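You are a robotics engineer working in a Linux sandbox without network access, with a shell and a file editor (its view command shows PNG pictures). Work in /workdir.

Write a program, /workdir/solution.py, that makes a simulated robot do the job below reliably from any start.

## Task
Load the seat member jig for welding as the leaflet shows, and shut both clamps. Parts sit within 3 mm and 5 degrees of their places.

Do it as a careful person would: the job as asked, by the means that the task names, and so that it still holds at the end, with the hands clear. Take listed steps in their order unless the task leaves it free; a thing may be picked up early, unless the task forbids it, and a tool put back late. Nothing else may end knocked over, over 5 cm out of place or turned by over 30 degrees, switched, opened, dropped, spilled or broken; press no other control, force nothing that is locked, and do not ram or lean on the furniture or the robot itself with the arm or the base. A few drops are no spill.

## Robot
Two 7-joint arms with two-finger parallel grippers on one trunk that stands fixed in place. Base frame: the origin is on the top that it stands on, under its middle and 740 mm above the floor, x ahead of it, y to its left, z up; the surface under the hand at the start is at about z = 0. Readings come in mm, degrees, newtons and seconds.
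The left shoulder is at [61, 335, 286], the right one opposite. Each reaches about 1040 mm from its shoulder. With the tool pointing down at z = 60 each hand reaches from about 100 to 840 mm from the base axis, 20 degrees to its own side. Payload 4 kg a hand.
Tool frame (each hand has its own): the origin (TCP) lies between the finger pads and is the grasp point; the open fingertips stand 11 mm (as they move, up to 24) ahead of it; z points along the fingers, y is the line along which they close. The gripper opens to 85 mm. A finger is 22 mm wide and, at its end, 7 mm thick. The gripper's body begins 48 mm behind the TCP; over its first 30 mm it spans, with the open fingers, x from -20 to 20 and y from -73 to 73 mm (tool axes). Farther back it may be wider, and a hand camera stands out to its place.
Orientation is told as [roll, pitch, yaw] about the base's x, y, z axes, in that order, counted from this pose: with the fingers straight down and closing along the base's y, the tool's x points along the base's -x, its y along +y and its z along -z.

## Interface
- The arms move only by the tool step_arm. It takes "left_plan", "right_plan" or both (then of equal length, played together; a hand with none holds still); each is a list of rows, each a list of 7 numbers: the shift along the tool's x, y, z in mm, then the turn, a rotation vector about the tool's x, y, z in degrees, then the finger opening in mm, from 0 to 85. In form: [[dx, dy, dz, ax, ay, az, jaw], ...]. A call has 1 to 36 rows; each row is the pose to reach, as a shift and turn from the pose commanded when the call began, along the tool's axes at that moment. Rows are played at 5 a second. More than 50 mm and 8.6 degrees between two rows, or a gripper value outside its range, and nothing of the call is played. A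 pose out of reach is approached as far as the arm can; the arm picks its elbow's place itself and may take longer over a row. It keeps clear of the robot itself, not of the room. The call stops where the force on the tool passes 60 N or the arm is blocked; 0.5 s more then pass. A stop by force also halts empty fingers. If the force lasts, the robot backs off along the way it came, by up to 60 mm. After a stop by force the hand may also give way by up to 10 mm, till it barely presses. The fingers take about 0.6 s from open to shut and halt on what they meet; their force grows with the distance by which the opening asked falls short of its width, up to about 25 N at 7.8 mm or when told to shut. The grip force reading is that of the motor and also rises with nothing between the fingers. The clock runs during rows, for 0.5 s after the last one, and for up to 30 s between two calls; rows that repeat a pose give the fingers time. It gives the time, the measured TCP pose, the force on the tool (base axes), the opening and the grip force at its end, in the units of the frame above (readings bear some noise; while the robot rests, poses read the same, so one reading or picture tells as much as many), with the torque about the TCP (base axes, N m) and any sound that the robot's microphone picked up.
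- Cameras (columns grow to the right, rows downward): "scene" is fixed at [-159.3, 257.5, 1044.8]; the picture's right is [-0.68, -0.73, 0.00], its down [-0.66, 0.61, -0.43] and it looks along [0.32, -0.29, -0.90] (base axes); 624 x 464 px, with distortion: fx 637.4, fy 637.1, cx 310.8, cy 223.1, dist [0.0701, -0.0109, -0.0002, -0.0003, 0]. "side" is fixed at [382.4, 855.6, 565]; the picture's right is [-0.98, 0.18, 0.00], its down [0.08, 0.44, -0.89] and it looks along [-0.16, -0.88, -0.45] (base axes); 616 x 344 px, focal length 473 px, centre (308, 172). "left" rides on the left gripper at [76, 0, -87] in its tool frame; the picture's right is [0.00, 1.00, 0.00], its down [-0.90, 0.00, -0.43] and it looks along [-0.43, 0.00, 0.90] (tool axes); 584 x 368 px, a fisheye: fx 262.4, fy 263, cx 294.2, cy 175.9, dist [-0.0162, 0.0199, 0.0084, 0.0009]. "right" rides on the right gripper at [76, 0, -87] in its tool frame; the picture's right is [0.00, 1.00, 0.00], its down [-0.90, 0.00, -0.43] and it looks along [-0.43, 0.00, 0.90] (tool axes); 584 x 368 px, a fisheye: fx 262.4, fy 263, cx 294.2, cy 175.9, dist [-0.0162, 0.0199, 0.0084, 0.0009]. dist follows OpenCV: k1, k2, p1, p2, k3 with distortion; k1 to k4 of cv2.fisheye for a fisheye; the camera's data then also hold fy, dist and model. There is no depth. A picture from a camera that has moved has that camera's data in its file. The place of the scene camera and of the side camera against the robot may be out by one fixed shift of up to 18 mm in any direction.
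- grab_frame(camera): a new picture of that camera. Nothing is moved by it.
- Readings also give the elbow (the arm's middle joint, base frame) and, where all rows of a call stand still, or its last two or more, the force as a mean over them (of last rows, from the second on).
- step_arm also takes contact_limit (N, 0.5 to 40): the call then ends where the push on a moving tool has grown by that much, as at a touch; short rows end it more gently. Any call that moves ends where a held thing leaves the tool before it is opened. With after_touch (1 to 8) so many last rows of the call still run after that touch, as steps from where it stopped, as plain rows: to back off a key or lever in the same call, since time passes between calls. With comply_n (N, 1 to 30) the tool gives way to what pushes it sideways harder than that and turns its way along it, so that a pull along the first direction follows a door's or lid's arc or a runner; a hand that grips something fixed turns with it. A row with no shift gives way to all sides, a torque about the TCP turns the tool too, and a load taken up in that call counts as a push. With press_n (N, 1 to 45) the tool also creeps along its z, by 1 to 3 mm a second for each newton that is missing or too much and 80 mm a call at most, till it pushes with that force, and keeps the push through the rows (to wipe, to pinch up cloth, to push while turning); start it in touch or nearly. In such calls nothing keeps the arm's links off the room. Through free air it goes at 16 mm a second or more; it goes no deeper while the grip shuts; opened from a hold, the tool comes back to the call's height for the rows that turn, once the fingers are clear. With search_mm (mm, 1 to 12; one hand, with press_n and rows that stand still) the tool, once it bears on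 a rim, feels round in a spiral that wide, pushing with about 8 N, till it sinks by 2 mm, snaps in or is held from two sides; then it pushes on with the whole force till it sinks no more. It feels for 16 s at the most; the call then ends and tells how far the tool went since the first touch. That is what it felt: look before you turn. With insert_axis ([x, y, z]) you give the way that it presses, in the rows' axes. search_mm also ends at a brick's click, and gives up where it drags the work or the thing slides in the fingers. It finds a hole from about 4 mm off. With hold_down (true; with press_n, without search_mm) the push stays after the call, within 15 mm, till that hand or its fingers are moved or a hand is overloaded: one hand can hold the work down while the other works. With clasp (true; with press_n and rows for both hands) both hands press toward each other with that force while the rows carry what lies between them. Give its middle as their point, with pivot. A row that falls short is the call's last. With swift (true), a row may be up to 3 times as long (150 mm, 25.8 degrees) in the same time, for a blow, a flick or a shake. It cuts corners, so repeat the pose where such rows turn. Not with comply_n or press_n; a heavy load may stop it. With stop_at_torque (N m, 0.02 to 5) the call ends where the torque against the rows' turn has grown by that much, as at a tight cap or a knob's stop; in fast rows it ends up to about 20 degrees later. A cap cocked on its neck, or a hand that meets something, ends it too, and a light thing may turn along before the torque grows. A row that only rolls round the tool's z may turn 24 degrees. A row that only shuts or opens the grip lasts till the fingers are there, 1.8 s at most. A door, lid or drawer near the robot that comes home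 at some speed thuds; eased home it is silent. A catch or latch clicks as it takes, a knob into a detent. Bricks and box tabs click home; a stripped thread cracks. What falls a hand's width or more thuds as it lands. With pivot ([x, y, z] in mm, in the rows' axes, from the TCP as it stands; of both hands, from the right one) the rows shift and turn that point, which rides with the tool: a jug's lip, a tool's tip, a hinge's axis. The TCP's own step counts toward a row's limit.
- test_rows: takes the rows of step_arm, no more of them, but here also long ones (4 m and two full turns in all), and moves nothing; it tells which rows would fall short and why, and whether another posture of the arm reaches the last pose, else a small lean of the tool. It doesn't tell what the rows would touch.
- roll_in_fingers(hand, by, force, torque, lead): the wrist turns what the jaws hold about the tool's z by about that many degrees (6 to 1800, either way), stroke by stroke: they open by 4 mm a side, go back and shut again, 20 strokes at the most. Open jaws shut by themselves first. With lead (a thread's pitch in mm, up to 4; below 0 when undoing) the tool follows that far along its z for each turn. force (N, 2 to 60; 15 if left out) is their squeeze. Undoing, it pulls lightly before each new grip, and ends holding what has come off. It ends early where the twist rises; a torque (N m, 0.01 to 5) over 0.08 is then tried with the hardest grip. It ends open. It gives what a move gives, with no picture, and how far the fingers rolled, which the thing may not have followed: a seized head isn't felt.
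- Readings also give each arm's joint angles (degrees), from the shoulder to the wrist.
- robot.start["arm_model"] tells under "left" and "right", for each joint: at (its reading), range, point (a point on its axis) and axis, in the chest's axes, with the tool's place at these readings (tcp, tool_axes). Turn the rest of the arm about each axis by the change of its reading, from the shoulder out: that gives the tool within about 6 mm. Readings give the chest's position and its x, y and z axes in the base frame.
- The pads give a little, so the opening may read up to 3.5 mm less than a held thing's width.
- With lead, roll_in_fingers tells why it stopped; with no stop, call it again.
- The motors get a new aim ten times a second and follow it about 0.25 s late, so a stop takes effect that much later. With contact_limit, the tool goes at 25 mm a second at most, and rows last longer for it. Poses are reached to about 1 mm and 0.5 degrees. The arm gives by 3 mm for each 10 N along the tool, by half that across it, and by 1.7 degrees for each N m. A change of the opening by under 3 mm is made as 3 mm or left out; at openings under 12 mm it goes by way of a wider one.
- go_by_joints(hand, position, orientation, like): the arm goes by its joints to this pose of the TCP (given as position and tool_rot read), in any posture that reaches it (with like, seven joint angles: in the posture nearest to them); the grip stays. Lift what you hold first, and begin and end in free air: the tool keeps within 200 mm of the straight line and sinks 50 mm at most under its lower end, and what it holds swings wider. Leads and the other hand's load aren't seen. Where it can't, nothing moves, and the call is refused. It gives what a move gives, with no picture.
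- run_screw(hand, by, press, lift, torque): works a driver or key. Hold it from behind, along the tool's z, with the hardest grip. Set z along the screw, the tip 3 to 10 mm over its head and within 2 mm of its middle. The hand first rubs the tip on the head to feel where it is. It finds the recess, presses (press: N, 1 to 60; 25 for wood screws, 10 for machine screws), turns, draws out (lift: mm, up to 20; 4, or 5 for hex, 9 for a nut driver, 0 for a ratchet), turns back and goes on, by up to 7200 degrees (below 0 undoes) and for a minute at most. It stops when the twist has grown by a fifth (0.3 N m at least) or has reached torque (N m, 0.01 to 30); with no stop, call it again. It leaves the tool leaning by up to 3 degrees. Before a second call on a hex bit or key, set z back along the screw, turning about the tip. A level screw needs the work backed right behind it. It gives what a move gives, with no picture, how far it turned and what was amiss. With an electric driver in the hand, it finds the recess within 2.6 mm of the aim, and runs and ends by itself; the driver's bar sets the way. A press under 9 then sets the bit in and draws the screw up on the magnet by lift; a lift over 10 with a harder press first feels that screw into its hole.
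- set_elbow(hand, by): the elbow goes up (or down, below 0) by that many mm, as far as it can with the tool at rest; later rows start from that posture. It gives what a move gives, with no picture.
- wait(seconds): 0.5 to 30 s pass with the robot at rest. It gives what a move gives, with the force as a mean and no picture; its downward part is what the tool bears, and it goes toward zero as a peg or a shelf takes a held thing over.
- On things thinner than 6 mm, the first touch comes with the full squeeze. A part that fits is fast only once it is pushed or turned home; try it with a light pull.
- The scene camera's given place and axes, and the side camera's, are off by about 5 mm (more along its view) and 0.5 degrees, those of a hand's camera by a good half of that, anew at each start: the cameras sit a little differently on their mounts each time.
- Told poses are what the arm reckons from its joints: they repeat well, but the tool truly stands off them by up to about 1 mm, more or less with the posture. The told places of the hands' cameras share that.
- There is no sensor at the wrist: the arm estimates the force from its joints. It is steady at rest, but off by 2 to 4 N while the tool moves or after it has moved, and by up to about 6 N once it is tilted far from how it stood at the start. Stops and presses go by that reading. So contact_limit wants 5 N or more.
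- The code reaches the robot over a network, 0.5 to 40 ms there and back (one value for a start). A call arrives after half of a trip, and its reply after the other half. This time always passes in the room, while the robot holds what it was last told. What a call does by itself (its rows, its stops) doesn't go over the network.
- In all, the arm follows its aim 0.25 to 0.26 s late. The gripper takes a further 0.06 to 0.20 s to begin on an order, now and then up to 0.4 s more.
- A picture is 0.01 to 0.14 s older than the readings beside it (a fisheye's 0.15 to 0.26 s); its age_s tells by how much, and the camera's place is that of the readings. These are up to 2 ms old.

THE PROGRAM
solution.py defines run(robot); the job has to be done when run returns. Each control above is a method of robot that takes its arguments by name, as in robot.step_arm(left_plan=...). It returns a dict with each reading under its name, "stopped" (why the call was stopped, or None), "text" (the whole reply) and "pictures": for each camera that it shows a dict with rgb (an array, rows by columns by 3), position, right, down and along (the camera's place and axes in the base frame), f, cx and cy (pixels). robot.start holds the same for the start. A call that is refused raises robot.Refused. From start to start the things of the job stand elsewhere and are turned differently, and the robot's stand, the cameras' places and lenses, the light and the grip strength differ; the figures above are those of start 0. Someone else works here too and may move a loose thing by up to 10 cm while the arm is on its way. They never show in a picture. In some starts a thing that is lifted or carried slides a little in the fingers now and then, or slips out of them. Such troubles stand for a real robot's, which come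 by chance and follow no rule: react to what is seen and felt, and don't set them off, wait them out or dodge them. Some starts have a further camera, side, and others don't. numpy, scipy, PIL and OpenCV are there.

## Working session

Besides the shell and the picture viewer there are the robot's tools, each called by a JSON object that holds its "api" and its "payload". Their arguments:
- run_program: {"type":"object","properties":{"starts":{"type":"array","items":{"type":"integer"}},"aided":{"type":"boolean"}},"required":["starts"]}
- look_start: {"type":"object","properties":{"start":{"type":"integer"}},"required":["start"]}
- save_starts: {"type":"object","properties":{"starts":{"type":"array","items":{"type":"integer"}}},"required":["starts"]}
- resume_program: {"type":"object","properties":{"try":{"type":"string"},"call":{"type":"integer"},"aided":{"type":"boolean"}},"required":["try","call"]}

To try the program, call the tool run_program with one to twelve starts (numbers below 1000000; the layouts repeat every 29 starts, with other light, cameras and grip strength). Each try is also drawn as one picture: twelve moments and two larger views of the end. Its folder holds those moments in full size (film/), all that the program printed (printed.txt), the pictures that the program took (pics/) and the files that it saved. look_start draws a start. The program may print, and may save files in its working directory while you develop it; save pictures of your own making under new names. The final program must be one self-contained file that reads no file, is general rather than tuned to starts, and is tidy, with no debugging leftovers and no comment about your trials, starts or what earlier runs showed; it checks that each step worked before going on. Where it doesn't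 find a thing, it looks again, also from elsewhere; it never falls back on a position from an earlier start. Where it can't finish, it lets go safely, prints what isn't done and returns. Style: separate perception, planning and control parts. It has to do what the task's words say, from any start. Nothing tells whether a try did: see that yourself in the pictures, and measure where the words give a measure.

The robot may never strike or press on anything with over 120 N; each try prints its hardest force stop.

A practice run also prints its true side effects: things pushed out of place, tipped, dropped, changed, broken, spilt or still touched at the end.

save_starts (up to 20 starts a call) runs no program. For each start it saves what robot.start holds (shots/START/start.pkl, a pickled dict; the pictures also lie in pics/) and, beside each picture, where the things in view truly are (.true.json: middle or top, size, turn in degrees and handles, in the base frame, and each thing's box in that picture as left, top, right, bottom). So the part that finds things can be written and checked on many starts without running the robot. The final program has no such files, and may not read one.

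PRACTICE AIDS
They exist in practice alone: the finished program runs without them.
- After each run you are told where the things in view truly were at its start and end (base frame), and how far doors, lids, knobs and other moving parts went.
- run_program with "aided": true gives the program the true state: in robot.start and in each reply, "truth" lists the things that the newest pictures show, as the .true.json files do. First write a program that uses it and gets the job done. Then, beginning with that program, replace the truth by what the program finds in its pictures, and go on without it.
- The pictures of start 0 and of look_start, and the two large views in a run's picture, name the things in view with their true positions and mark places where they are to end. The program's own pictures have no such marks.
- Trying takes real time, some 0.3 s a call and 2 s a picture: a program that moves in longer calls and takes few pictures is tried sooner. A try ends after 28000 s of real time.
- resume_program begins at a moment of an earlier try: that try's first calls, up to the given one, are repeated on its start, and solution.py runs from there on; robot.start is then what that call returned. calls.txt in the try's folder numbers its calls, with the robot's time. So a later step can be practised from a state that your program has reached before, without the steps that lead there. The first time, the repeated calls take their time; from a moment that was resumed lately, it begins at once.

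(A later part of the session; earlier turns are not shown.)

```bash
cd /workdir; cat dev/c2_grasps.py
```

```text
TILT_LIMITS = (58.0, 67.0)
HOVER = 55.0
TIGHTEST = -0.9
FINGER_SLACK = 22.0
MEETING_HEIGHT, STANDOFF = 460.0, 80.0
SQUARE, ASKEW = (0,), tuple(range(-36, 46, 9))
PARKING_YAWS = range(0, 360, 30)


def up_in(frame):
    """Which way is up in a thing's own axes."""
    return tuple(frame[2, :3].round(3))


@lru_cache(maxsize=None)
def holds(kind, up_before, up_after):
    """Ways to hold a part on its way from one way of resting to another, as (cost, load)."""
    ups, found = np.array([up_before, up_after]), []
    steepest = np.clip(np.degrees(np.arccos(np.clip(ups[0] @ ups[1], -1, 1))) / 2 + 7, *TILT_LIMITS)
    for grip in kind.grips:
        axis, low, high = np.eye(3)[grip.axis], np.array(grip.low, float), np.array(grip.high, float)
        if np.any(abs(ups @ axis) > (0.75, 0.35)):
            continue
        centre, size = (low + high) / 2, (high - low) * (1 - axis)
        face = np.array(list(itertools.product(*(np.arange(0.5 - side / 2, side / 2) if side else [0.0]
                                                 for side in size))))
        face = face[kind.shape.distance(centre + face + (grip.width / 2 - 0.7) * axis) < 0]
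        tip, shifts = fingertip_reach(grip.width), np.arange(-18.0, 18.1, 1.5)
        for turn, lift in itertools.product(range(0, 360, 6), (2.0, 4.5, 8.0, 11.5, 15.0)):
            z = Rotation.from_rotvec(turn * axis, degrees=True).apply(np.roll(axis, 1))
            x = np.cross(axis, z)
            tilts = np.degrees(np.arccos(np.clip(-ups @ z, -1, 1)))
            if tilts.max() > steepest:
                continue
            depths = np.min([(abs(up) @ size / 2 - lift + up @ x * shifts - abs(up @ x) * PAD_HALF_WIDTH) / -(up @ z)
                             for up in ups], 0)
            covered = (abs(face @ x - shifts[:, None]) < PAD_HALF_WIDTH - 0.7) & (face @ z < depths[:, None] - 0.7)
            area = covered.sum(1) + 1e-3
            off_centre = np.linalg.norm(np.cross(covered @ face / area[:, None], ups[1]), axis=1)
            costs = 250 / area + off_centre / 2
            costs += grip.penalty + tilts.mean() / 9 + lift / 8
            near_best = np.unique(np.clip(costs.argmin() + [-4, 0, 4], 0, len(shifts) - 1))
            for k, sense in itertools.product(near_best, (1, -1)):
                if area[k] >= 20:
                    tool, origin = np.eye(4), centre + shifts[k] * x + (depths[k] - tip) * z
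                    tool[:3] = np.column_stack([sense * x, sense * axis, z, origin])
                    found.append((costs[k] + 2 * (k != costs.argmin()), Load(kind, grip, inverse(tool), grip.width)))
    return found


def between(first, second, count=6):
    """Tool poses on a straight line, all turned like the first."""
    return [shifted(first, share * (second - first)[:3, 3]) for share in np.linspace(0, 1, count)]


@dataclass
class Transfer:
    """How a part gets from where it lies to a goal, which it enters from entry mm above."""
    load: Load
    skew: float
    gap: float
    hover: np.ndarray
    pick: np.ndarray
    goal: np.ndarray
    entry: float

    @property
    def lifted(self):
        return shifted(self.hover, 5 * UP)

    @property
    def place(self):
        return self.goal @ inverse(self.load.held)

    @property
    def above(self):
        return shifted(self.place, (self.entry + self.load.margin + 2) * UP)

    def resembles(self, other):
        return is_alike(self.pick, other.pick) and is_alike(self.place, other.place)


def is_alike(first, second):
    return sum(separation(first, second)) < 13


def release_opening(load):
    return max(load.width + 7, 13.0)


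def withdrawn(tool, entry):
    """Where the hand goes once it has let go: straight up from the pins, and backward on the table."""
    return shifted(tool, (entry + 30) * UP) if entry else backed_off(tool, 45)


def placing_clearance(space, load, goal, entry):
    """How clear the hand stays as it lowers a part to its goal, lets go and withdraws."""
    place = goal @ inverse(load.held)
    coming = between(place, shifted(place, (entry + load.margin) * UP), 4)
    going = between(place, withdrawn(place, entry), 4)
    return min(space.hand_clearance(coming, load.width),
               space.adding(load.kind.shape, goal).hand_clearance(going, release_opening(load)))


def strain(spare):
    """The cost of a posture that has so many degrees to spare."""
    return np.where(spare > 1, np.maximum(0, 14 - spare) / 3, np.inf)


def reachable_goals(reach, load, goals, entry):
    """The goals that an arm reaches with its load, as (cost, how far the wrist is wound there, goal's index)."""
    places = np.array([goals, goals]) @ inverse(load.held)
    places[1, :, 2, 3] += entry + load.margin + 2
    _, _, wound, spare = reach.posture(np.vstack(places))
    costs = strain(spare.reshape(2, -1).min(0))
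    return [(costs[k], wound[k], k) for k in np.flatnonzero(np.isfinite(costs))]


def tightness(reach, space, load, goal, entry):
    """The cost of putting a load at a goal where room is short; infinite where there is too little."""
    place = goal @ inverse(load.held)
    has_room = entry or space.load_clearance([shifted(place, 8 * UP)], load) > 6
    clearance = placing_clearance(space, load, goal, entry) if has_room else -1
    return max(0, 1.5 - clearance) if clearance >= 0 and space.forearm_clearance(reach, [place]) > 0 else np.inf


def placings(reach, space, load, goals, entry, wound_now):
    """The goals that a held part can be put at, the best first."""
    options = [(cost + tightness(reach, space, load, goals[k], entry) + abs(wound - wound_now) / 100, k)
               for cost, wound, k in reachable_goals(reach, load, goals, entry)]
    return [goals[k] for cost, k in sorted(options) if np.isfinite(cost)]


def picking_ways(space, load, frame, pick, width):
    """Clear ways to come down on a part and lift it, as (cost, gap between the fingers, hover pose)."""
    with_part = space.adding(load.kind.shape, frame)
    gaps = [min(width + slack, JAW_OPEN) for slack in (FINGER_SLACK, 12)]
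    if max(with_part.hand_clearance([pick], gap) for gap in gaps) < TIGHTEST:
        return
    for way in [UP] if -pick[2, 2] > 0.999 else [-pick[:3, 2], UP]:
        hover = shifted(pick, HOVER * way)
        lifting = between(pick, shifted(hover, 5 * UP))
        if space.load_clearance(lifting[1:], load) > min(1, space.load_clearance([pick], load) - 0.5):
            shut = space.hand_clearance(lifting, width)
            for extra, gap in zip((0, 2), gaps):
                shutting = min(space.hand_clearance([pick], opening) for opening in np.linspace(gap, width, 4)[1:-1])
                clearance = min(shut, shutting, with_part.hand_clearance(between(pick, hover), gap))
                if clearance >= TIGHTEST:
                    yield extra + max(0, 4 - clearance) + 6 * max(0, -clearance), gap, hover


def best_picking(reach, space, part, load, skew, pick):
    """The best way to take hold of a part at this pose, as (cost, gap, hover pose); None if there is none."""
    ways = picking_ways(space, load, part.frame, pick, load.width * abs(direction(skew)).sum())
    way = min((way for way in ways if reach.spare(way[2]) > 1), key=lambda way: way[0], default=None)
    if way is None or space.forearm_clearance(reach, [pick]) < 0:
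        return None
    eye = transform(pick, HAND_EYE)
    blindness = 1.5 * (not space.in_sight(eye, part.middle)) + 4 * max(0, 0.6 - unit(eye - part.middle)[2])
    return way[0] + blindness, *way[1:]


def reachable_picks(reach, part, up_after, wound_now, skews):
    """The poses in which an arm could have its fingers on a part, as (cost, load, skew, pose, wrist's winding)."""
    middle = pose(part.middle)
    turned = {skew: middle @ pose(rpy=(0, 0, skew)) @ inverse(middle) @ part.frame for skew in skews}
    options = [(cost + min(abs(skew), 18) / 3, load, skew, turned[skew] @ inverse(load.held))
               for cost, load in holds(part.kind, up_in(part.frame), up_after)
               for skew in skews if not skew or load.width < 2 * PAD_HALF_WIDTH]
    _, _, wounds, spares = reach.posture(np.reshape([option[3] for option in options], (-1, 4, 4)))
    extras = strain(spares) + abs(wounds - wound_now) / 300
    return [(cost + extra, *rest, wound) for (cost, *rest), extra, wound in zip(options, extras, wounds)]


def transfers(reach, space, part, goals, entry, wound_now, skews=SQUARE, patience=10.0):
    """An arm's ways to take a part to one of the goals, as (cost, transfer), best first.

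    Goals far down the list cost more. skews lists by how much the fingers may stand askew to
    faces that they span with their width. The search ends after patience seconds with no find.
    """
    order, queue = itertools.count(), []
    reachable = lru_cache(None)(lambda load: reachable_goals(reach, load, goals, entry))
    tight = lru_cache(None)(lambda load, k: tightness(reach, space, load, goals[k], entry))

    def put(cost, check, *option):
        if np.isfinite(cost):
            heapq.heappush(queue, (cost, next(order), check, option))

    def check_pick(cost, load, skew, pick, wound):
        way = reachable(load) and best_picking(reach, space, part, load, skew, pick)
        for extra, place_wound, k in reachable(load) if way else ():
            put(cost + way[0] + extra + abs(place_wound - wound) / 150 + 2 * (k // len(PARKING_YAWS)), check_place,
                Transfer(load, skew, *way[1:], pick, goals[k], entry), k)

    def check_place(cost, transfer, k):
        put(cost + tight(transfer.load, k), None, transfer)

    for cost, *option in reachable_picks(reach, part, up_in(goals[0]), wound_now, skews):
        put(cost, check_pick, *option)
    deadline = time.process_time() + patience
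    while queue:
        cost, _, check, option = heapq.heappop(queue)
        if check is None:
            yield cost, option[0]
            deadline = time.process_time() + patience
        elif time.process_time() < deadline or check is check_place and time.process_time() < deadline + patience / 2:
            check(cost, *option)


def touches(part, angle):
    """Poses of the shut fingers just short of a part that they would push this way, as (cost, pose)."""
    shape, way, tips = part.kind.shape, direction(angle), gripper_points(0)[0]
    tips, steps = tips[tips[:, 2] > -10], np.arange(-shape.radius - 20, shape.radius, 1.5)
    bottom = transform(part.frame, shape.corners)[:, 2].min()
    for turn, lift, aside in itertools.product((0, 90, 180, 270), (2.5, 6, 11, 17), (0, -0.3, 0.3)):
        place = np.r_[part.middle[:2], bottom + lift + fingertip_reach(0)]
        tool = tool_pose(place + aside * shape.radius * direction(angle + 90), (0, 0, angle + turn))
        swept = transform(inverse(part.frame), transform(tool, tips) + steps[:, None, None] * way)
        gaps = shape.distance(swept.reshape(-1, 3)).reshape(len(steps), -1).min(1)
        for k in np.flatnonzero((gaps[:-3] > 2) & (gaps[1:-2] <= 2) & (gaps[3:] < 0)):
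            glancing = 1.5 - (gaps[k] - gaps[k + 1])
            yield 3 * glancing + (turn % 180 == 0) / 3 + lift / 15 + 2 * abs(aside), shifted(tool, steps[k] * way)


def shoves(reach, space, part):
    """An arm's ways to push a part to where it has more room, as first and last pose, best first."""
    points, lengths, options = transform(part.frame, part.kind.shape.points) + 2 * UP, np.arange(0, 41, 2), []
    for angle in range(0, 360, 15):
        gaps = np.array([space.distance(points + length * direction(angle)) for length in lengths])
        is_free = np.cumprod(np.all(gaps > min(gaps[0].min(), 0) - 0.5, 1)) * (lengths > 2)
        room = is_free * (np.minimum(gaps, 25).mean(1) + lengths / 40)
        if is_free.any():
            push = (lengths[room.argmax()] + 3) * direction(angle)
            options += [(cost - room.max(), first, shifted(first, push)) for cost, first in touches(part, angle)]
    with_part = space.adding(part.kind.shape, part.frame)
    for _, first, last in sorted(options, key=lambda option: option[0]):
        down, up = (between(end, shifted(end, HOVER * UP), 4) for end in (first, last))
        if (reach.spare(*down, *up) > 1 and with_part.hand_clearance(down, 0) > 0
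                and space.hand_clearance(between(first, last, 10) + up, 0) > 0
                and space.forearm_clearance(reach, [first, last]) > 0):
            yield first, last


def free_spots(space, reaches, jig, kind, near):
    """Places before the jig with room to set a part down and take it anew, the handiest first."""
    spots = transform(jig, level_grid((-360, -260), (34, 9), 20.0, 4.0).reshape(-1, 3))
    room = np.min([space.distance(spots + z * UP, 200.0) for z in (0, 60)], 0) - min(kind.shape.radius, 60)
    tools = [[tool_pose(spot + 25 * UP, (0, 0, heading(reach.shoulder - spot))) for spot in spots] for reach in reaches]
    spare = np.max([reach.posture(np.array(own))[3] for reach, own in zip(reaches, tools)], 0)
    costs = np.linalg.norm(spots - near, axis=1) / 50 + np.maximum(60 - room, 0) / 6 + np.maximum(20 - spare, 0) / 3
    chosen = []
    for k in np.argsort(costs):
        is_apart = all(np.linalg.norm(spots[k] - other) > 70 for other in chosen)
        if is_apart and room[k] > -0.15 * kind.shape.radius and spots[k, 0] > 60:
            chosen.append(spots[k])
    return chosen


def parking_goals(kind, lie, *spots):
    return [kind.resting(lie, *spot[:2], yaw) for spot in spots for yaw in PARKING_YAWS]


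def uprightness(lie):
    return pose(rpy=lie)[2, 2]


def righter_lies(part):
    """The ways of putting a part down that leave it nearer to upright than it is; the best first."""
    lies = sorted(part.kind.lies + part.kind.tumbles, key=uprightness, reverse=True)
    return [lie for lie in lies if uprightness(lie) > part.frame[2, 2] + 0.3]


def has_way_on(reaches, space, part, seat, jig):
    """Whether a hand could take a part to its seat, or else turn it nearer to upright where it lies."""
    aims = [(part.kind.twins(jig @ seat.place), seat.entry)]
    aims += [(parking_goals(part.kind, lie, part.middle), 0) for lie in righter_lies(part)]
    return any(next(transfers(reach, space, part, goals, entry, 0.0, patience=0.7), None)
               for goals, entry in aims for reach in reaches)


def halts(reaches, space, part, seat, jig):
    """Where a part can be put so that it lies better for its way to its seat, as lists of goals; the best first."""
    kind, spots = part.kind, free_spots(space, reaches, jig, part.kind, part.middle)
    for lie in righter_lies(part) if spots else ():
        yield parking_goals(kind, lie, *spots[:3])
    for lie, spot in itertools.product(kind.lies, spots[:5]):
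        if abs(uprightness(lie) - part.frame[2, 2]) < 0.5 and holds(kind, up_in(part.frame), up_in(pose(rpy=lie))):
            yield [goal for goal in parking_goals(kind, lie, spot) if sum(separation(goal, part.frame)) > 25
                   and has_way_on(reaches, space, Sighting(kind, goal, 1.0), seat, jig)]


def backed_off(tool, distance):
    return shifted(tool, -distance * tool[:3, 2])


def way_in(reach, tool):
    """The path on which a hand leans over from its own side to a pose between the arms."""
    near = stance_of(backed_off(tool, STANDOFF), 180)
    own_side = np.r_[reach.lookout(0, 420)[:2, 3], MEETING_HEIGHT, 0, 0, near[5]]
    return np.array([own_side, near, stance_of(tool, near[5])])


def free_holds(load):
    """The ways to hold a part from its upper side that stay clear of a hand that has it as this load."""
    in_the_way = gripper_shape(round(load.width))
    for cost, other in holds(load.kind, tuple(UP), tuple(UP)):
        tool = load.held @ inverse(other.held)
        points = [transform(backed_off(tool, distance), gripper_points(round(other.width + slack))[0])
                  for distance, slack in ((0, 0), (0, FINGER_SLACK), (10, FINGER_SLACK), (20, FINGER_SLACK))]
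        if in_the_way.distance(np.vstack(points)).min() > 2.5:
            yield cost, other


def takeovers(taker, options, frame):
    """An arm's ways to take a part in the air by one of these holds, as (cost, load, pose), best first."""
    ways = []
    for cost, load in options:
        tool = frame @ inverse(load.held)
        extra = strain(taker.spare(*tools_along(way_in(taker, tool)))) + 30 * max(tool[2, 2], 0)
        ways.append((cost + extra, load, tool))
    return sorted((way for way in ways if np.isfinite(way[0])), key=lambda way: way[0])


def meetings(giver, taker, load):
    """Poses between the arms in which a hand can hold out its load to the other one, the best first."""
    options, ranked = sorted(free_holds(load), key=lambda option: option[0])[:30], []
    for tilt, ahead, spin in itertools.product((75, 86), (360, 420, 480), (0, 180)):
        tool = tool_pose((ahead, 0, MEETING_HEIGHT), (0, tilt, 90 * giver.outward)) @ pose(rpy=(0, 0, spin))
        extra = strain(giver.spare(*tools_along(way_in(giver, tool)))) + abs(giver.posture(tool[None])[2][0]) / 100
        ranked += [(cost + extra, tool) for cost, _, _ in takeovers(taker, options, tool @ load.held)[:1]]
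    return [tool for cost, tool in sorted(ranked, key=lambda option: option[0]) if np.isfinite(cost)]
```

```bash
cd /workdir; sed -n 1,300p dev/e_job.py
```

```text
# =============================================================================
# The job
# =============================================================================

# Places in the jig's frame that are looked at, to see the table all round it.
SURVEY = ((-270, 20), (-270, -180), (0, -200), (220, -180), (220, 10))
SAFE_HEIGHT = 340.0
TOUCH = 12.0
LET_FALL = 10.0
LEVER_SHUT = 4.0


class Job:
    def __init__(self, robot):
        self.body = Body(robot)
        self.scene = Scene()
        self.arm = self.body.arms[HANDS[0]]
        self.parked, self.calibrated = set(), set()
        self.failed_picks = []
        self.trouble_spot = None

    # ----- getting about

    @property
    def other(self):
        return next(arm for arm in self.body.arms.values() if arm is not self.arm)

    def go(self, tool):
        """Take a clear route to a pose; tells whether the hand got there."""
        arm = self.arm
        opening = arm.opening if arm.load is None else arm.load.width
        ways = routes(arm.reach, self.scene.space(), arm.stance, arm.reach.stance(tool), opening, arm.load)
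        for route in itertools.islice(ways, 3):
            if arm.would_reach(route):
                return arm.travel(route)
        return False

    def rise(self, height):
        """Go straight up by so much, if the way is clear."""
        arm = self.arm
        risen = shifted(arm.aim, height * UP)
        if height > 0 and self.scene.space().hand_clearance(between(arm.aim, risen, 20)[1:], arm.opening) > 0:
            arm.line_to(risen, 20)

    def untangle(self):
        """Bring an arm that has wound itself up back to its usual posture, high above everything."""
        arm = self.arm
        if arm.is_tangled:
            azimuth = np.clip(heading(arm.aim[:3, 3] - arm.reach.shoulder), -50, 50)
            if not self.go(arm.reach.lookout(azimuth)):
                self.rise(SAFE_HEIGHT + 40 - arm.aim[2, 3])
            if arm.aim[2, 3] > SAFE_HEIGHT:
                arm.untangle(azimuth)

    def use(self, hand):
        """Get the other arm out of the way, and work with this one from now on."""
        for other in set(HANDS) - self.parked - {hand}:
            self.arm = self.body.arms[other]
            self.untangle()
            if not any(map(self.go, self.arm.reach.parkings())):
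                raise Setback(f"the {other} arm can't get out of the way")
            self.parked.add(other)
        self.parked.discard(hand)
        self.arm = self.body.arms[hand]
        self.untangle()
        return self.arm

    def nearest_hand(self, point):
        return min(HANDS, key=lambda hand: np.linalg.norm((self.body.arms[hand].reach.shoulder - point)[:2]))

    # ----- looking

    def look(self):
        self.arm.settle()
        return self.body.view(self.arm.hand)

    def look_at(self, point, distance, facing=None, avoid=()):
        """Bring the hand's camera to where it sees a point; None if it can't get there."""
        tools = viewpoints(self.arm.reach, self.scene.space(), point, distance, self.arm.stance, facing, avoid)
        for tool in itertools.islice(tools, 12):
            if self.go(tool):
                self.arm.raise_elbow()
                return self.look()
        return None

    def look_round(self, point, distance, count, views=(), facing=None):
        """These views, and so many more of a point from other sides."""
        views = list(views)
        wanted = len(views) + count
        for hand in sorted(HANDS, key=lambda hand: hand != self.arm.hand):
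            while len(views) < wanted:
                self.use(hand)
                self.calibrate()
                view = self.look_at(point, distance, facing, [view.eye for view in views])
                if view is None:
                    break
                views.append(view)
        return views

    def calibrate(self):
        """Show the jig to the hand's camera from three sides, to learn how the camera sits."""
        arm = self.arm
        if arm.hand in self.calibrated:
            return []
        self.calibrated.add(arm.hand)
        tools = calibration_ring(arm.reach, self.scene.jig, arm.stance)
        views = [self.look() for tool in tools if self.go(tool)]
        self.scene.refine_jig(views, (8, 5, 4, 3, 2, 2))
        return views

    def find_jig(self):
        """Spot the jig, from other places too, and measure it from above; returns the hands' views if it did."""
        views = [self.body.view(camera) for camera in ("scene", *HANDS)]
        for arm in self.body.arms.values():
            if arm.aim[2, 3] < SAFE_HEIGHT:
                arm.line_to(shifted(arm.aim, (SAFE_HEIGHT - arm.aim[2, 3]) * UP))
        for hand, azimuth in itertools.product(HANDS, (0, -35, 35, 0)):
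            rough = spot_jig(views)
            if rough is not None:
                self.use(self.nearest_hand(rough[:3, 3]))
                view = self.look_at(rough[:3, 3], 410, heading(rough[:3, 1]), [view.eye for view in views[3:]])
                if view is not None:
                    views.append(view)
                    if self.scene.find_jig(view):
                        return [view for view in views if view.camera in HANDS]
            if self.go(self.use(hand).reach.lookout(azimuth)):
                views += [self.look(), self.body.view("scene")]
        return []

    def survey(self, views=()):
        """These views and more of the table all round the jig; they also show where the room is free."""
        views = list(views)
        points = [transform(self.scene.jig, (*place, 0)) for place in SURVEY]
        for hand in HANDS:
            mine = [point for point in points if self.nearest_hand(point) == hand]
            if mine:
                self.use(hand)
                found = list(filter(None, (self.look_at(point, 410, heading(self.scene.jig[:3, 1])) for point in mine)))
                if hand not in self.calibrated:
                    self.scene.refine_jig(found, (8, 6, 4, 3, 2, 2))
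                for view in found:
                    self.scene.room.carve(view)
                views += found + self.calibrate()
        for view in views:
            self.scene.room.carve(view)
        return views

    def sightings(self, kind):
        """Look round the last trouble, at the whole table and along the jig; gives each time the views and finds."""
        scene, spots = self.scene, [transform(self.scene.jig, (x, -20, 0)) for x in (-50, 50, -150, 150)]
        if self.trouble_spot is not None:
            spot = self.trouble_spot * (1, 1, 0)
            views = self.look_round(spot, 300, 2)
            yield views, scene.on_table(views, kind, spot, 220)
            views = self.look_round(spot + 25 * UP, 210, 3, views)
            yield views, find_fallen(views, kind, spot, 65 + 0.6 * kind.shape.radius, scene.known())
        views = self.survey()
        yield views, scene.on_table(views, kind, scene.table_middle, TABLE_SPREAD)
        for spot in spots:
            views = self.look_round(spot + 25 * UP, 220, 4)
            yield views, find_fallen(views, kind, spot, 65 + 0.6 * kind.shape.radius, scene.known())

    def search(self, kind):
        """Find the lacking parts of a kind; a find counts once closer looks bear it out."""
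        scene = self.scene
        for seat in scene.open_seats(kind):
            middle = transform(scene.jig @ seat.place, kind.shape.middle)
            if self.trouble_spot is not None and np.linalg.norm((self.trouble_spot - middle)[:2]) < 30:
                scene.note_seat(seat, self.look_round(middle, 140 + kind.shape.radius / 2, 3))
        if scene.lacking(kind) <= 0:
            return
        for views, finds in self.sightings(kind):
            for find in finds:
                if scene.lacking(kind) > 0 and scene.is_new(find):
                    earlier = best_views(views, find.middle, scene.known(), 2)
                    closer = self.look_round(find.middle, 180 + kind.shape.radius / 2, 3, earlier)[len(earlier):]
                    scene.confirm_find(find, earlier, closer)
            if scene.lacking(kind) <= 0:
                return

    # ----- moving parts

    def approach(self, part, goals, entry, skews):
        """Bring a hand over a part, ready to take it to one of the goals; returns its transfer, or None."""
        space, plans = self.scene.space(part), []
        self.arm.settle()
        for arm in self.body.arms.values() if goals else ():
            options = transfers(arm.reach, space, part, goals, entry, arm.wound, skews)
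            first = next(options, None)
            if first:
                extra = 2 * (arm.hand in self.parked) + 4 * (arm.hand not in self.calibrated)
                plans.append((first[0] + extra, arm.hand, itertools.chain([first], options)))
        for _, hand, options in sorted(plans):
            arm = self.use(hand)
            self.calibrate()
            tried, barred = [], list(self.failed_picks)
            fresh = (transfer for _, transfer in options if not any(map(transfer.resembles, tried))
                     and not any(is_alike(transfer.pick, pick) for pick in barred))
            for transfer in itertools.islice(fresh, 12):
                tried.append(transfer)
                hover, above = arm.reach.stance(transfer.hover), arm.reach.stance(transfer.above)
                pick, lifted = (np.r_[tool[:3, 3], hover[3:]] for tool in (transfer.pick, transfer.lifted))
                coming = next(routes(arm.reach, self.scene.space(), arm.stance, hover, transfer.gap), None)
                if coming is None or not arm.would_reach(np.vstack([coming, pick])):
                    barred.append(transfer.pick)
                    continue
                carrying = next(routes(arm.reach, space, lifted, above, transfer.load.width, transfer.load), None)
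                place = np.r_[transfer.place[:3, 3], above[3:]]
                if carrying is not None and arm.would_reach(np.vstack([coming, pick, carrying, place])):
                    arm.opening = transfer.gap
                    self.failed_picks.append(transfer.pick)
                    if arm.travel(coming):
                        return transfer
        return None

    def claim(self, part):
        """From above a part that is about to be moved, check that it is still there; returns by how much it is off."""
        frame = confirm_part(self.look(), part, self.scene.known(part))
        self.scene.loose.remove(part)
        self.trouble_spot = part.middle
        if frame is None:
            raise Setback(f"the {part.kind.name} is no longer where it was")
        return frame @ inverse(part.frame)

    def take(self, part, transfer):
        """From above a part, grip it and lift it."""
        arm, load, change, known = self.arm, transfer.load, self.claim(part), self.scene.known()
        arm.line_to(change @ transfer.hover, 10)
        gripped = not arm.line_to(change @ transfer.pick, 5, contact_limit=10)
        if gripped:
            arm.set_jaws(0)
            is_square = arm.spans(load.width, load.width)
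            frame = fit_gripped(self.look(), part.kind, change @ transfer.pick @ load.held, known,
                                is_square and not transfer.skew)
            gripped = frame is not None and arm.spans(load.width, load.width + 20 * (transfer.skew != 0))
        if not gripped:
            arm.set_jaws(transfer.gap)
            arm.line_to(change @ transfer.hover, 10)
            raise Setback(f"the fingers didn't get hold of the {part.kind.name}")
        arm.load = replace(load, held=inverse(arm.tool) @ frame, width=load.width if is_square else arm.width)
        if arm.line_to(shifted(arm.aim, 5 * UP), 4) or arm.line_to(change @ transfer.lifted, 12):
            raise Setback(f"lifting the {part.kind.name} was stopped")
        self.failed_picks.pop()

    def check_load(self):
        """See how the part sits in the fingers now; returns its pose."""
        arm, load = self.arm, self.arm.load
        held = fit_held(self.look(), load.kind, load.held, self.scene.known())
        if not arm.is_holding:
            raise Setback(f"the {load.kind.name} has left the fingers")
        arm.load = replace(load, held=held)
        return arm.tool @ held

    def lower(self, goal, entry):
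        """Lower the held part on to its goal, easing it past a rim that it meets; tells whether it is there."""
        arm = self.arm
        over_goal = lambda height: shifted(goal, height * UP) @ inverse(arm.load.held)
        height = lambda: (arm.tool @ arm.load.held - goal)[2, 3]
        if not arm.line_to(over_goal(entry + 5), 5, contact_limit=TOUCH):
            arm.line_to(over_goal(-1.5), 3, contact_limit=TOUCH)
        if not entry:
            return height() < LET_FALL + 3
        if height() > 3 and not is_on_pins(self.check_load(), goal):
            arm.rub(goal)
            arm.line_to(shifted(arm.aim, -(height() + 1.5) * UP), 3, contact_limit=TOUCH)
        return is_on_pins(self.check_load(), goal)

    def deliver(self, goal, entry):
        """Carry the held part to a goal, which it enters from entry mm above, and let go."""
        arm, kind = self.arm, self.arm.load.kind
        height, release = entry + arm.load.margin + 2, goal if entry else shifted(goal, LET_FALL * UP)
        if not self.go(shifted(goal, height * UP) @ inverse(arm.load.held)):
            raise Setback(f"there is no way for the {kind.name}")
        for _ in range(3):
            self.check_load()
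            if placing_clearance(self.scene.space(), arm.load, release, entry) < -3:
                raise Setback(f"the {kind.name} has shifted too far in the fingers")
            if self.lower(goal, entry):
                arm.set_jaws(release_opening(arm.load))
                arm.load, self.trouble_spot = None, goal[:3, 3]
                arm.line_to(withdrawn(arm.aim, entry), 10)
                return
            arm.line_to(shifted(arm.aim, (height - (arm.tool @ arm.load.held - goal)[2, 3]) * UP), 8)
        raise Setback(f"the {kind.name} doesn't go down to its place")

    def set_down(self):
        """Put the held part on a free patch of the table; just above it, where the fingers would touch first."""
        arm, space = self.arm, self.scene.space()
        frame, load = self.check_load(), arm.load
        spots = free_spots(space, [arm.reach], self.scene.jig, load.kind, frame[:3, 3])[:8]
        for lie, gap, spot in itertools.product(load.kind.lies, (3.0, LET_FALL), spots):
            goals = [shifted(goal, gap * UP) for goal in parking_goals(load.kind, lie, spot)]
            for goal in placings(arm.reach, space, load, goals, 0, arm.wound)[:2]:
                if self.go(shifted(goal, (load.margin + 2) * UP) @ inverse(load.held)):
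                    return self.deliver(shifted(goal, -gap * UP), 0)
        height = 2 * load.kind.shape.radius + 60
        for spot, yaw in itertools.product(spots, (0, 90, -90, 180)):
            if self.go(tool_pose(spot + height * UP, (0, 0, arm.stance[5] + yaw))):
```

```bash
cd /workdir; sed -n 300,560p dev/e_job.py
```

```text
            if self.go(tool_pose(spot + height * UP, (0, 0, arm.stance[5] + yaw))):
                return self.put_down_here()
        raise Setback(f"there is no room to put the {load.kind.name} down")

    def put_down_here(self):
        """Lower the held part till something touches, and let go."""
        arm = self.arm
        arm.line_to(shifted(arm.aim, -arm.aim[2, 3] * UP), 5, contact_limit=8)
        arm.set_jaws(release_opening(arm.load) + 10)
        arm.load, self.trouble_spot = None, arm.aim[:3, 3]
        arm.line_to(shifted(arm.aim, 80 * UP), 10)

    def move(self, part, goals, entry, skews=SQUARE):
        """Take a part to one of the goals; tells whether a hand could."""
        transfer = self.approach(part, goals, entry, skews)
        if transfer is not None:
            self.take(part, transfer)
            self.deliver(transfer.goal, entry)
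        return transfer is not None

    def rearrange(self, part):
        """Move a part to where it lies better for its way to the jig; tells whether that could be done."""
        scene, reaches = self.scene, [arm.reach for arm in self.body.arms.values()]
        options = halts(reaches, scene.space(part), part, scene.open_seats(part.kind)[0], scene.jig)
        return any(self.move(part, goals, 0, ASKEW) for goals in options)

    def turn_over(self, part):
        """Pass a part that lies on its back from hand to hand, and on to its seat; tells whether it was taken."""
        if part.frame[2, 2] > -0.5:
            return False
        for hand in set(HANDS) - self.calibrated:
            self.use(hand)
            self.calibrate()
        aloft = shifted(part.frame, self.scene.jig[:3, 3] - part.middle + 200 * UP)
        transfer = self.approach(part, [aloft], 0, SQUARE)
        if transfer is not None:
            self.take(part, transfer)
            self.hand_over()
            arm, seat = self.arm, self.scene.open_seats(part.kind)[0]
            goals = part.kind.twins(self.scene.jig @ seat.place)
            goals = placings(arm.reach, self.scene.space(), arm.load, goals, seat.entry, arm.wound)
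            if goals:
                self.deliver(goals[0], seat.entry)
            else:
                self.set_down()
        return transfer is not None

    def lean_in(self, tool):
        """Bring the hand from its own side to a pose between the arms; tells whether it got there."""
        arm, path = self.arm, way_in(self.arm.reach, tool)
        if not self.go(tools_along(path)[0]) or not arm.would_reach(path):
            return False
        if arm.follow(path[:2], 25) or arm.line_to(tool, 5, contact_limit=10):
            arm.lean_out()
            return False
        return True

    def hand_over(self):
        """Have the other hand take the held part from its far side; the first one lets go once it is gripped."""
        giver, taker, kind = self.arm, self.other, self.arm.load.kind
        if not any(map(self.lean_in, meetings(giver.reach, taker.reach, giver.load))):
            raise Setback(f"the hands can't meet to turn the {kind.name} over")
        frame, self.arm = self.check_load(), taker
        self.parked.clear()
        for _, load, tool in takeovers(taker.reach, free_holds(giver.load), frame)[:6]:
            taker.opening = load.width + FINGER_SLACK
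            if self.lean_in(tool):
                taker.set_jaws(0)
                if taker.spans(load.width, load.width):
                    giver.set_jaws(giver.load.width + FINGER_SLACK)
                    giver.load, taker.load = None, load
                    giver.lean_out()
                    taker.lean_out()
                    self.use(taker.hand)
                    return
                taker.set_jaws(load.width + FINGER_SLACK)
                taker.lean_out()
        giver.lean_out()
        raise Setback(f"the other hand didn't get hold of the {kind.name}")

    def shove(self, part):
        """Push a part that the fingers can't get round to where it has more room; tells whether a hand could."""
        for hand in sorted(HANDS, key=lambda hand: hand != self.nearest_hand(part.middle)):
            options = shoves(self.body.arms[hand].reach, self.scene.space(part), part)
            fresh = (ends for ends in options if not any(is_alike(ends[0], pick) for pick in self.failed_picks))
            for first, last in itertools.islice(fresh, 6):
                arm = self.use(hand)
                self.calibrate()
                arm.set_jaws(0)
                self.failed_picks.append(first)
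                if self.go(shifted(first, HOVER * UP)):
                    change = self.claim(part)
                    arm.line_to(change @ shifted(first, HOVER * UP), 10)
                    if not arm.line_to(change @ first, 5, contact_limit=10):
                        arm.line_to(change @ last, 3, contact_limit=12)
                        arm.line_to(shifted(arm.aim, 3 * unit((first - last)[:3, 3])), 3)
                    arm.line_to(shifted(arm.aim, HOVER * UP), 10)
                    return True
        return False

    def look_again(self, part):
        """Learn more of the room round a part that no hand can get at, and have it found anew."""
        for view in self.look_round(part.middle, 300, 3):
            self.scene.room.carve(view)
        self.scene.loose.remove(part)
        self.trouble_spot = part.middle

    def recover(self):
        """After a setback: put down what is still held, and get the hand clear."""
        arm = self.arm if self.other.load is None else self.use(self.other.hand)
        if arm.is_holding:
            self.set_down()
        elif arm.load is not None:
            self.trouble_spot = transform(arm.tool @ arm.load.held, arm.load.kind.shape.middle)
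            arm.load = None
            self.rise(40)

    # ----- the leaflet's steps

    def take_stock(self):
        """Find the jig and the parts round it; tells whether the jig was found."""
        views = self.find_jig()
        if views:
            self.scene.find_laid_out(self.survey(views))
        return bool(views)

    def load(self, seat):
        """Bring a part to its seat, or else nearer to it; tells whether it is seen to sit there."""
        scene = self.scene
        self.recover()
        for kind in (*KINDS, seat.kind):
            if scene.lacking(kind) > 0:
                self.search(kind)
        if seat in scene.seated:
            return True
        parts = scene.next_parts(seat.kind)
        if not parts:
            raise Impasse(f"{seat.name} is nowhere to be seen")
        if any(self.move(part, seat.kind.twins(scene.jig @ seat.place), seat.entry) for part in parts):
            return scene.note_seat(seat, [self.look()])
        remedies = ((self.rearrange, parts), (self.turn_over, parts), (self.rearrange, scene.neighbours(parts)),
                    (self.shove, parts))
        if not any(remedy(part) for remedy, chosen in remedies for part in chosen):
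            self.look_again(parts[0])
        return False

    def square_up(self, seat):
        """Turn a part on its pin till it stands square, by shutting the fingers on it and turning them."""
        transfer = self.approach(self.scene.seated[seat], [self.scene.jig @ seat.place], seat.entry, SQUARE)
        if transfer is not None:
            arm = self.arm
            if not arm.line_to(transfer.pick, 5, contact_limit=10):
                arm.set_jaws(0)
                if arm.spans(transfer.load.width, transfer.load.width):
                    arm.line_to(transfer.place, 3)
                arm.set_jaws(max(release_opening(transfer.load), arm.width + 4))
            arm.line_to(withdrawn(arm.aim, seat.entry), 10)

    def inspect(self):
        """Look at the seated nuts from two sides and square up any that has turned; tells whether they were seen."""
        scene = self.scene
        nuts = transform(scene.jig, ((PIN_X[1] + PIN_X[2]) / 2, 0, CHANNEL_FLOOR))
        for tries_left in (2, 1, 0):
            views = self.look_round(nuts, 170, 2, facing=heading(scene.jig[:3, 1]))
            for seat in [seat for seat in scene.seated if seat.kind is NUT]:
                scene.note_seat(seat, views)
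            if not (scene.turned_nuts and tries_left):
                return bool(views)
            for seat in scene.turned_nuts:
                self.square_up(seat)

    def swing(self, clamp):
        """Grip a clamp's handle and swing it till it clicks shut."""
        start, plans = self.scene.clamps[clamp], []
        for arm in self.body.arms.values():
            options = strokes(arm.reach, self.scene.space(clamp), self.scene.mount(clamp), start)
            first = next(options, None)
            if first:
                plans.append((first[0] + 2 * (arm.hand in self.parked), arm.hand, itertools.chain([first], options)))
        for _, hand, options in sorted(plans):
            arm = self.use(hand)
            self.calibrate()
            arm.opening = HANDLE_GAP
            for _, stroke in itertools.islice(options, 6):
                if self.go(stroke.hover(start)) and arm.would_reach(stroke.path(arm.reach, start, 0)):
                    return self.pull(clamp, stroke)
        raise Setback(f"no hand reaches the {clamp} clamp")

    def pull(self, clamp, stroke):
        arm, angle = self.arm, stroke.start
        if not arm.line_to(stroke.tool(angle), 5, contact_limit=10):
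            arm.set_jaws(0)
            for goal in (goal for goal in (35, 25, 18, 12, 6, 0, -5) if goal < stroke.start):
                stopped = arm.follow(stroke.path(arm.reach, angle, goal), 5, contact_limit=40)
                angle = goal
                if stopped not in (None, FELL_SHORT) or self.body.heard("click"):
                    break
            arm.set_jaws(HANDLE_GAP)
        self.scene.clamps[clamp] = max(angle, LEVER_SHUT)
        arm.line_to(backed_off(arm.aim, HOVER), 10)

    def check_clamp(self, clamp):
        """Look at a clamp's lever; tells whether it is shut."""
        mount = self.scene.mount(clamp)
        views = self.look_round(mount[:3, 3] + 20 * UP, 220, 1, facing=heading(mount[:3, 1]))
        if views:
            self.scene.clamps[clamp] = lever_angle(views, mount, self.scene.known(clamp))
        return bool(views) and self.scene.clamps[clamp] < LEVER_SHUT

    def shut(self, clamp):
        """Swing a clamp's handle; tells whether the clamp is seen to be shut."""
        self.swing(clamp)
        return self.check_clamp(clamp)

    def do(self):
        insist("finding the jig", 2, self.take_stock)
        for seat in SEATS:
            insist(f"loading {seat.name}", 16, self.load, seat)
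            if self.scene.turned_nuts or seat is SEATS[-1]:
                insist("checking the nuts", 3, self.inspect)
        for clamp in CLAMP_SIDES:
            insist(f"shutting the {clamp} clamp", 4, self.shut, clamp)

    def let_go(self):
        """Leave nothing in the hand: a part that finds no better place is lowered where it is."""
        for step in (self.recover, self.put_down_here):
            try:
                if self.arm.is_holding or self.other.is_holding:
                    step()
            except Exception as trouble:
                print(trouble)

    def undone(self):
        return ([f"loading {seat.name}" for seat in SEATS if seat not in self.scene.seated]
                + [f"squaring {seat.name}" for seat in self.scene.turned_nuts]
                + [f"shutting the {clamp} clamp" for clamp, angle in self.scene.clamps.items() if angle >= LEVER_SHUT])


def insist(what, tries, step, *arguments):
    """Repeat a step, after a setback too, till it tells that it has worked."""
    for _ in range(tries):
        try:
            if step(*arguments):
                return
        except Setback as setback:
            print(setback)
    raise Impasse(f"{what} didn't work out")


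def run(robot):
    job = Job(robot)
    try:
        job.do()
    except Exception as trouble:
        print(trouble)
        job.let_go()
    print("Not done: " + ", ".join(job.undone()) if job.undone() else "The jig is loaded and both clamps are shut.")
```

```bash
cd /workdir; cat dev/d_control.py; cat dev/z_inject.py; cat dev/z_lies.py; cat dev/lg.py
```

```text
# =============================================================================
# Control: moving the arms and working the grippers
# =============================================================================

FELL_SHORT = "the arm fell short"


class Setback(Exception):
    """A step didn't work out; the job may try it again."""


class Impasse(Exception):
    """The job can't be finished."""


class Body:
    """The robot: its latest readings, its cameras and its two arms."""

    def __init__(self, robot):
        self.robot, self.readings = robot, robot.start
        self.mounts = {}
        self.arms = {hand: Arm(self, hand) for hand in HANDS}

    def call(self, control, **arguments):
        """Use a control that moves or waits; returns why it was stopped, if it was."""
        try:
            self.readings = getattr(self.robot, control)(**arguments)
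        except self.robot.Refused as refusal:
            raise Setback(f"{control} was refused: {refusal}") from refusal
        return self.readings["stopped"]

    def heard(self, sound):
        return any(sound in said for said in self.readings["text"].split("heard:")[1:])

    def view(self, camera):
        picture = self.robot.grab_frame(camera=camera)["pictures"][camera]
        if camera in HANDS:
            return View(camera, picture, self.mounts, self.arms[camera].tool, self.arms[camera].width)
        return View(camera, picture, self.mounts)


class Arm:
    """One arm with its gripper. aim is the pose that it was last told to take, and load what it holds."""

    MAX_ROWS = 36

    def __init__(self, body, hand):
        self.body, self.hand = body, hand
        self.reach = Reach(body.readings, hand)
        self.aim = self.tool
        self.opening = float(np.clip(self.width, 0, JAW_OPEN))
        self.load = None

    def _read(self, name):
        return np.array(self.body.readings[f"{self.hand}_{name}"], float)

    @property
    def tool(self):
        return tool_pose(self._read("position"), self._read("tool_rot"))

    @property
    def stance(self):
        return self.reach.stance(self.aim, self._read("joint angles")[6])

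    @property
    def wound(self):
        return float(self.reach.posture(self.aim[None])[2][0])

    @property
    def width(self):
        return float(self._read("gripper_width"))

    @property
    def is_tangled(self):
        """Whether the upper arm has swung round or back, or the wrist has folded the other way."""
        _, lean, roll, _, _, flex, _ = self._read("joint angles")
        return lean < -10 or abs(roll) > 110 or flex < 0

    @property
    def is_holding(self):
        return self.load is not None and self.spans(self.load.grip.width, self.load.width)

    def spans(self, least, most):
        """Whether the shut fingers stand as they should on a thing of such a width."""
        return max(least - 4, 1.0) < self.width < most + 3

    def _rows(self, tools):
        """Rows that lead through these poses, with turns that run on past half a circle."""
        rows, last = [], np.zeros(3)
        for tool in tools:
            row = twist_of(inverse(self.aim) @ tool)
            other_way = row[3:] - 360 * unit(row[3:])
            last = min((row[3:], other_way), key=lambda turn: np.linalg.norm(turn - last))
            rows.append([round(float(value), 3) for value in (*row[:3], *last, self.opening)])
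        return {f"{self.hand}_plan": rows}

    def _play(self, tools, **options):
        stopped = self.body.call("step_arm", **self._rows(tools), **options)
        distance, angle = separation(tools[-1], self.tool)
        if stopped or distance > 5 or angle > 2.5:
            self.aim = self.tool
            return stopped or FELL_SHORT
        lag = twist_of(inverse(tools[-1]) @ self.tool)
        self.aim = tools[-1] @ twist(lag * (0.0 if options else 0.25))
        return None

    def would_reach(self, path):
        """Ask the robot whether it can follow this path."""
        path = next(fine for fine in (subdivide(path, 40 * k, 12 * k)[1:] for k in (1, 1.5, 2, 3, 4, 8))
                    if len(fine) <= self.MAX_ROWS or len(path) > self.MAX_ROWS)
        if not len(path):
            return True
        path = path[np.unique(np.linspace(0, len(path) - 1, self.MAX_ROWS).round().astype(int))]
        try:
            return "every row is in reach" in self.body.robot.test_rows(**self._rows(tools_along(path)))["text"]
        except self.body.robot.Refused:
            return False

    def follow(self, path, pace=40.0, **options):
        """Go along a path at up to pace mm a row, easing in and out; returns why it stopped, if it did."""
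        fine = subdivide(path, pace / 8, min(7.0, 1.5 + pace / 6) / 8)
        marks = [0]
        while marks[-1] < len(fine) - 1:
            left = len(fine) - 1 - marks[-1]
            marks.append(marks[-1] + min(8, 2 + marks[-1], 2 + left // 3, left))
        tools = list(tools_along(fine[marks[1:] or marks]))
        while tools:
            count = next((k for k, tool in enumerate(tools) if separation(self.aim, tool)[1] > 160), len(tools))
            count = min(count, self.MAX_ROWS)
            stopped = self._play(tools[:count], **options)
            if stopped:
                return stopped
            tools = tools[count:]
        return None

    def line_to(self, tool, pace=40.0, **options):
        start = self.stance
        return self.follow(np.array([start, stance_of(tool, start[5])]), pace, **options)

    def travel(self, route):
        """Follow a route through free air; tells whether the arm reached its end."""
        for leg in zip(route, route[1:]):
            stopped = self.follow(np.array(leg), 40.0 if self.load is None else 25.0)
            if stopped == FELL_SHORT:
                return False
            if stopped:
                raise Setback(f"the {self.hand} hand was stopped on its way: {stopped}")
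        return True

    def lean_out(self):
        """Draw back from between the arms to the hand's own side."""
        path = way_in(self.reach, self.aim)[::-1]
        if not self.follow(path[:2], 10):
            self.follow(path[1:], 25)

    def rub(self, about):
        """Press lightly on what the load has met, and shift and turn it a little in this frame."""
        pressing = shifted(self.aim, -1.5 * UP)
        steps = ((0, 0), (1.8, 0), (-1.8, 0), (-1.4, 1.1), (1.4, 1.1), (1.4, -1.1), (-1.4, -1.1), (0, 0))
        self._play([about @ pose((0, across, 0), (0, 0, turn)) @ inverse(about) @ pressing
                    for first, second in zip(steps, steps[1:]) for across, turn in np.linspace(first, second, 3)])

    def set_jaws(self, opening):
        self.opening = float(np.clip(opening, 0, JAW_OPEN))
        self._play([self.aim] * 2)

    def settle(self):
        self.body.call("wait", seconds=0.5)

    def untangle(self, azimuth):
        """From high above the table, go by the joints to the usual posture at a lookout."""
        tool = self.reach.lookout(azimuth)
        self.body.call("go_by_joints", hand=self.hand, position=tool[:3, 3].tolist(),
                       orientation=tool_rpy(tool).tolist(), like=self.reach.usual_joints(azimuth))
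        self.aim = self.tool

    def raise_elbow(self):
        """Bring the elbow back up where it has drifted to one side."""
        highest = self.reach.posture(self.tool[None])[0][0]
        elbow = self._read("elbow")
        if np.linalg.norm(highest - elbow) > 70:
            self.body.call("set_elbow", hand=self.hand, by=float(highest[2] - elbow[2] + 5))
            self.aim = self.tool


# ---- practice only: let go of a part near the jig, to exercise the recovery
_odl=Job.deliver;_INJ={}
def _dl(self,goal,entry):
    arm=self.arm;kind=arm.load.kind
    if 'rng' not in _INJ:
        st=self.body.robot.start;_INJ['rng']=rng=np.random.default_rng(int(abs(st['left_position'][0]*1000+st['right_position'][1]*77)))
        _INJ['which']=set(rng.choice(5,2,replace=False,p=[.1,.25,.15,.25,.25]).tolist())
    rng=_INJ['rng'];k=len(self.scene.seated)
    if entry and k in _INJ['which']:
        _INJ['which'].discard(k)
        above=shifted(goal,(entry+arm.load.margin+2)*UP)@inverse(arm.load.held)
        route=next(routes(arm.reach,self.scene.space(),arm.stance,arm.reach.stance(above),arm.load.width,arm.load),None)
        if route is not None:
            fine=subdivide(route,4,2);d=np.linalg.norm(fine[:,:2]-fine[-1,:2],axis=1);want=rng.uniform(8,85)
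            n=max(1,int(np.argmax(d<want)))
            if not arm.follow(fine[:n+1:4] if n>8 else fine[:n+1],25):
                arm.set_jaws(arm.load.width+22);arm.line_to(shifted(arm.aim,30*UP),20);arm.set_jaws(0)
                raise Setback(f'INJECTED drop of {kind.name} at {transform(inverse(self.scene.jig),arm.aim[:3,3]).round()}')
    return _odl(self,goal,entry)
Job.deliver=_dl


def _all_lies(self, views):
    for kind in KINDS:
        self.add_loose(find_parts(views, kind, kind.lies, self.table_middle, TABLE_SPREAD, self.known(), self.lacking(kind)))
    print('  loose:',[_desc(self,p) for p in self.loose])
Scene.find_laid_out=_all_lies
import sys,time;sys.path.insert(0,'/workdir/dev')
from util import *
import subprocess
subprocess.run('cd /workdir/dev; cat a_models.py b1_views.py b2_parts.py b2b_fallen.py b3_room.py b4_scene.py c1_routes.py c2_grasps.py $(ls c3_*.py 2>/dev/null) d_control.py e_job.py > core.py',shell=True)
exec(open('/workdir/dev/core.py').read())
np.set_printoptions(precision=2,suppress=True,linewidth=200)
KIND={k.name:k for k in KINDS}
def getlog(run):
    L=pickle.load(open(run if run.endswith('.pkl') else f'/workdir/runs/{run}/log.pkl','rb'))
    for l in L: l['pic']['rgb']=cv2.imdecode(l['pic']['rgb'],1)
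    return L
def mkview(l,mounts=None): return View(l['cam'],l['pic'],l['mounts'] if mounts is None else mounts,l['tool'],l['width'] or 85)
def draw(v,things,z=2,crop=None,text=''):
    im=cv2.resize(gam(v.rgb.astype(np.uint8)[:,:,::-1],.75),None,fx=z,fy=z,interpolation=cv2.INTER_CUBIC)
    for (shape,f),c in zip(things,[(0,0,255),(255,0,255),(0,255,255),(255,255,0)]*3):
        P=transform(f,shape.points[shape.outline(transform(inverse(f),v.eye))])
        for p in v.project(P): cv2.circle(im,tuple(((p+.5)*z*8-4).astype(int)),7,c,-1,cv2.LINE_AA,3)
    if crop is not None:
        c,hw,hh=crop;u=((v.project(c)+.5)*z).astype(int);pad=2000
        im=np.pad(im,((hh,hh),(hw,hw),(0,0)))[np.clip(u[1],0,im.shape[0]):,np.clip(u[0],0,im.shape[1]):][:2*hh,:2*hw].copy()
    cv2.putText(im,text,(5,15),0,.5,(0,255,255));return im
def things_of(l):
    T=l['truth'] or [];return T['things'] if isinstance(T,dict) else T
if __name__=='__main__':
    L=getlog(sys.argv[1]);ims=[];z=float(sys.argv[2])
    for n in map(int,sys.argv[3:]):
        l=L[n];v=mkview(l);th=[]
        if 'seen' in l: th.append((KIND[l['kind']].shape,l['seen']))
        if 'held1' in l: th.append((KIND[l['kind']].shape,l['tool']@l['held1']))
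        ims.append(draw(v,th,z,text=f"#{n} {l['tag']}"))
    cv2.imwrite('/workdir/pics/a.png',tile(ims,max(1,int(1800/584/z))))
def rebuild(L,n,s):
    l=L[n];sc=Scene();sc.jig=l['jig'];sc.clamps=l['clamps']
    rooms=[x['room'] for x in L[:n+1] if x.get('room') is not None]
    if rooms: sc.room.heights=rooms[-1].astype(float)
    else:
        for x in L[:n]:
            if 'survey' in x['tag'] or 'find_jig' in x['tag']: sc.room.carve(mkview(x,l['mounts']))
        for shape, frame in [(JIG, sc.jig), (Shape(TRUNK_FOOT), np.eye(4))] + sc.on_jig(): sc.room.hand_over(shape, frame, 15)
        for x in L[:n+1]:
            for k,f in x['loose'] or []: sc.room.hand_over(KIND[k].shape,f,15)
    sc.loose=[Sighting(KIND[k],f,1) for k,f in l['loose']];sc.seated={st:Sighting(st.kind,l['seated'][st.name],1) for st in SEATS if st.name in l['seated']}
    st=start(s%29);return sc,{h:Reach(st,h) for h in HANDS}
```

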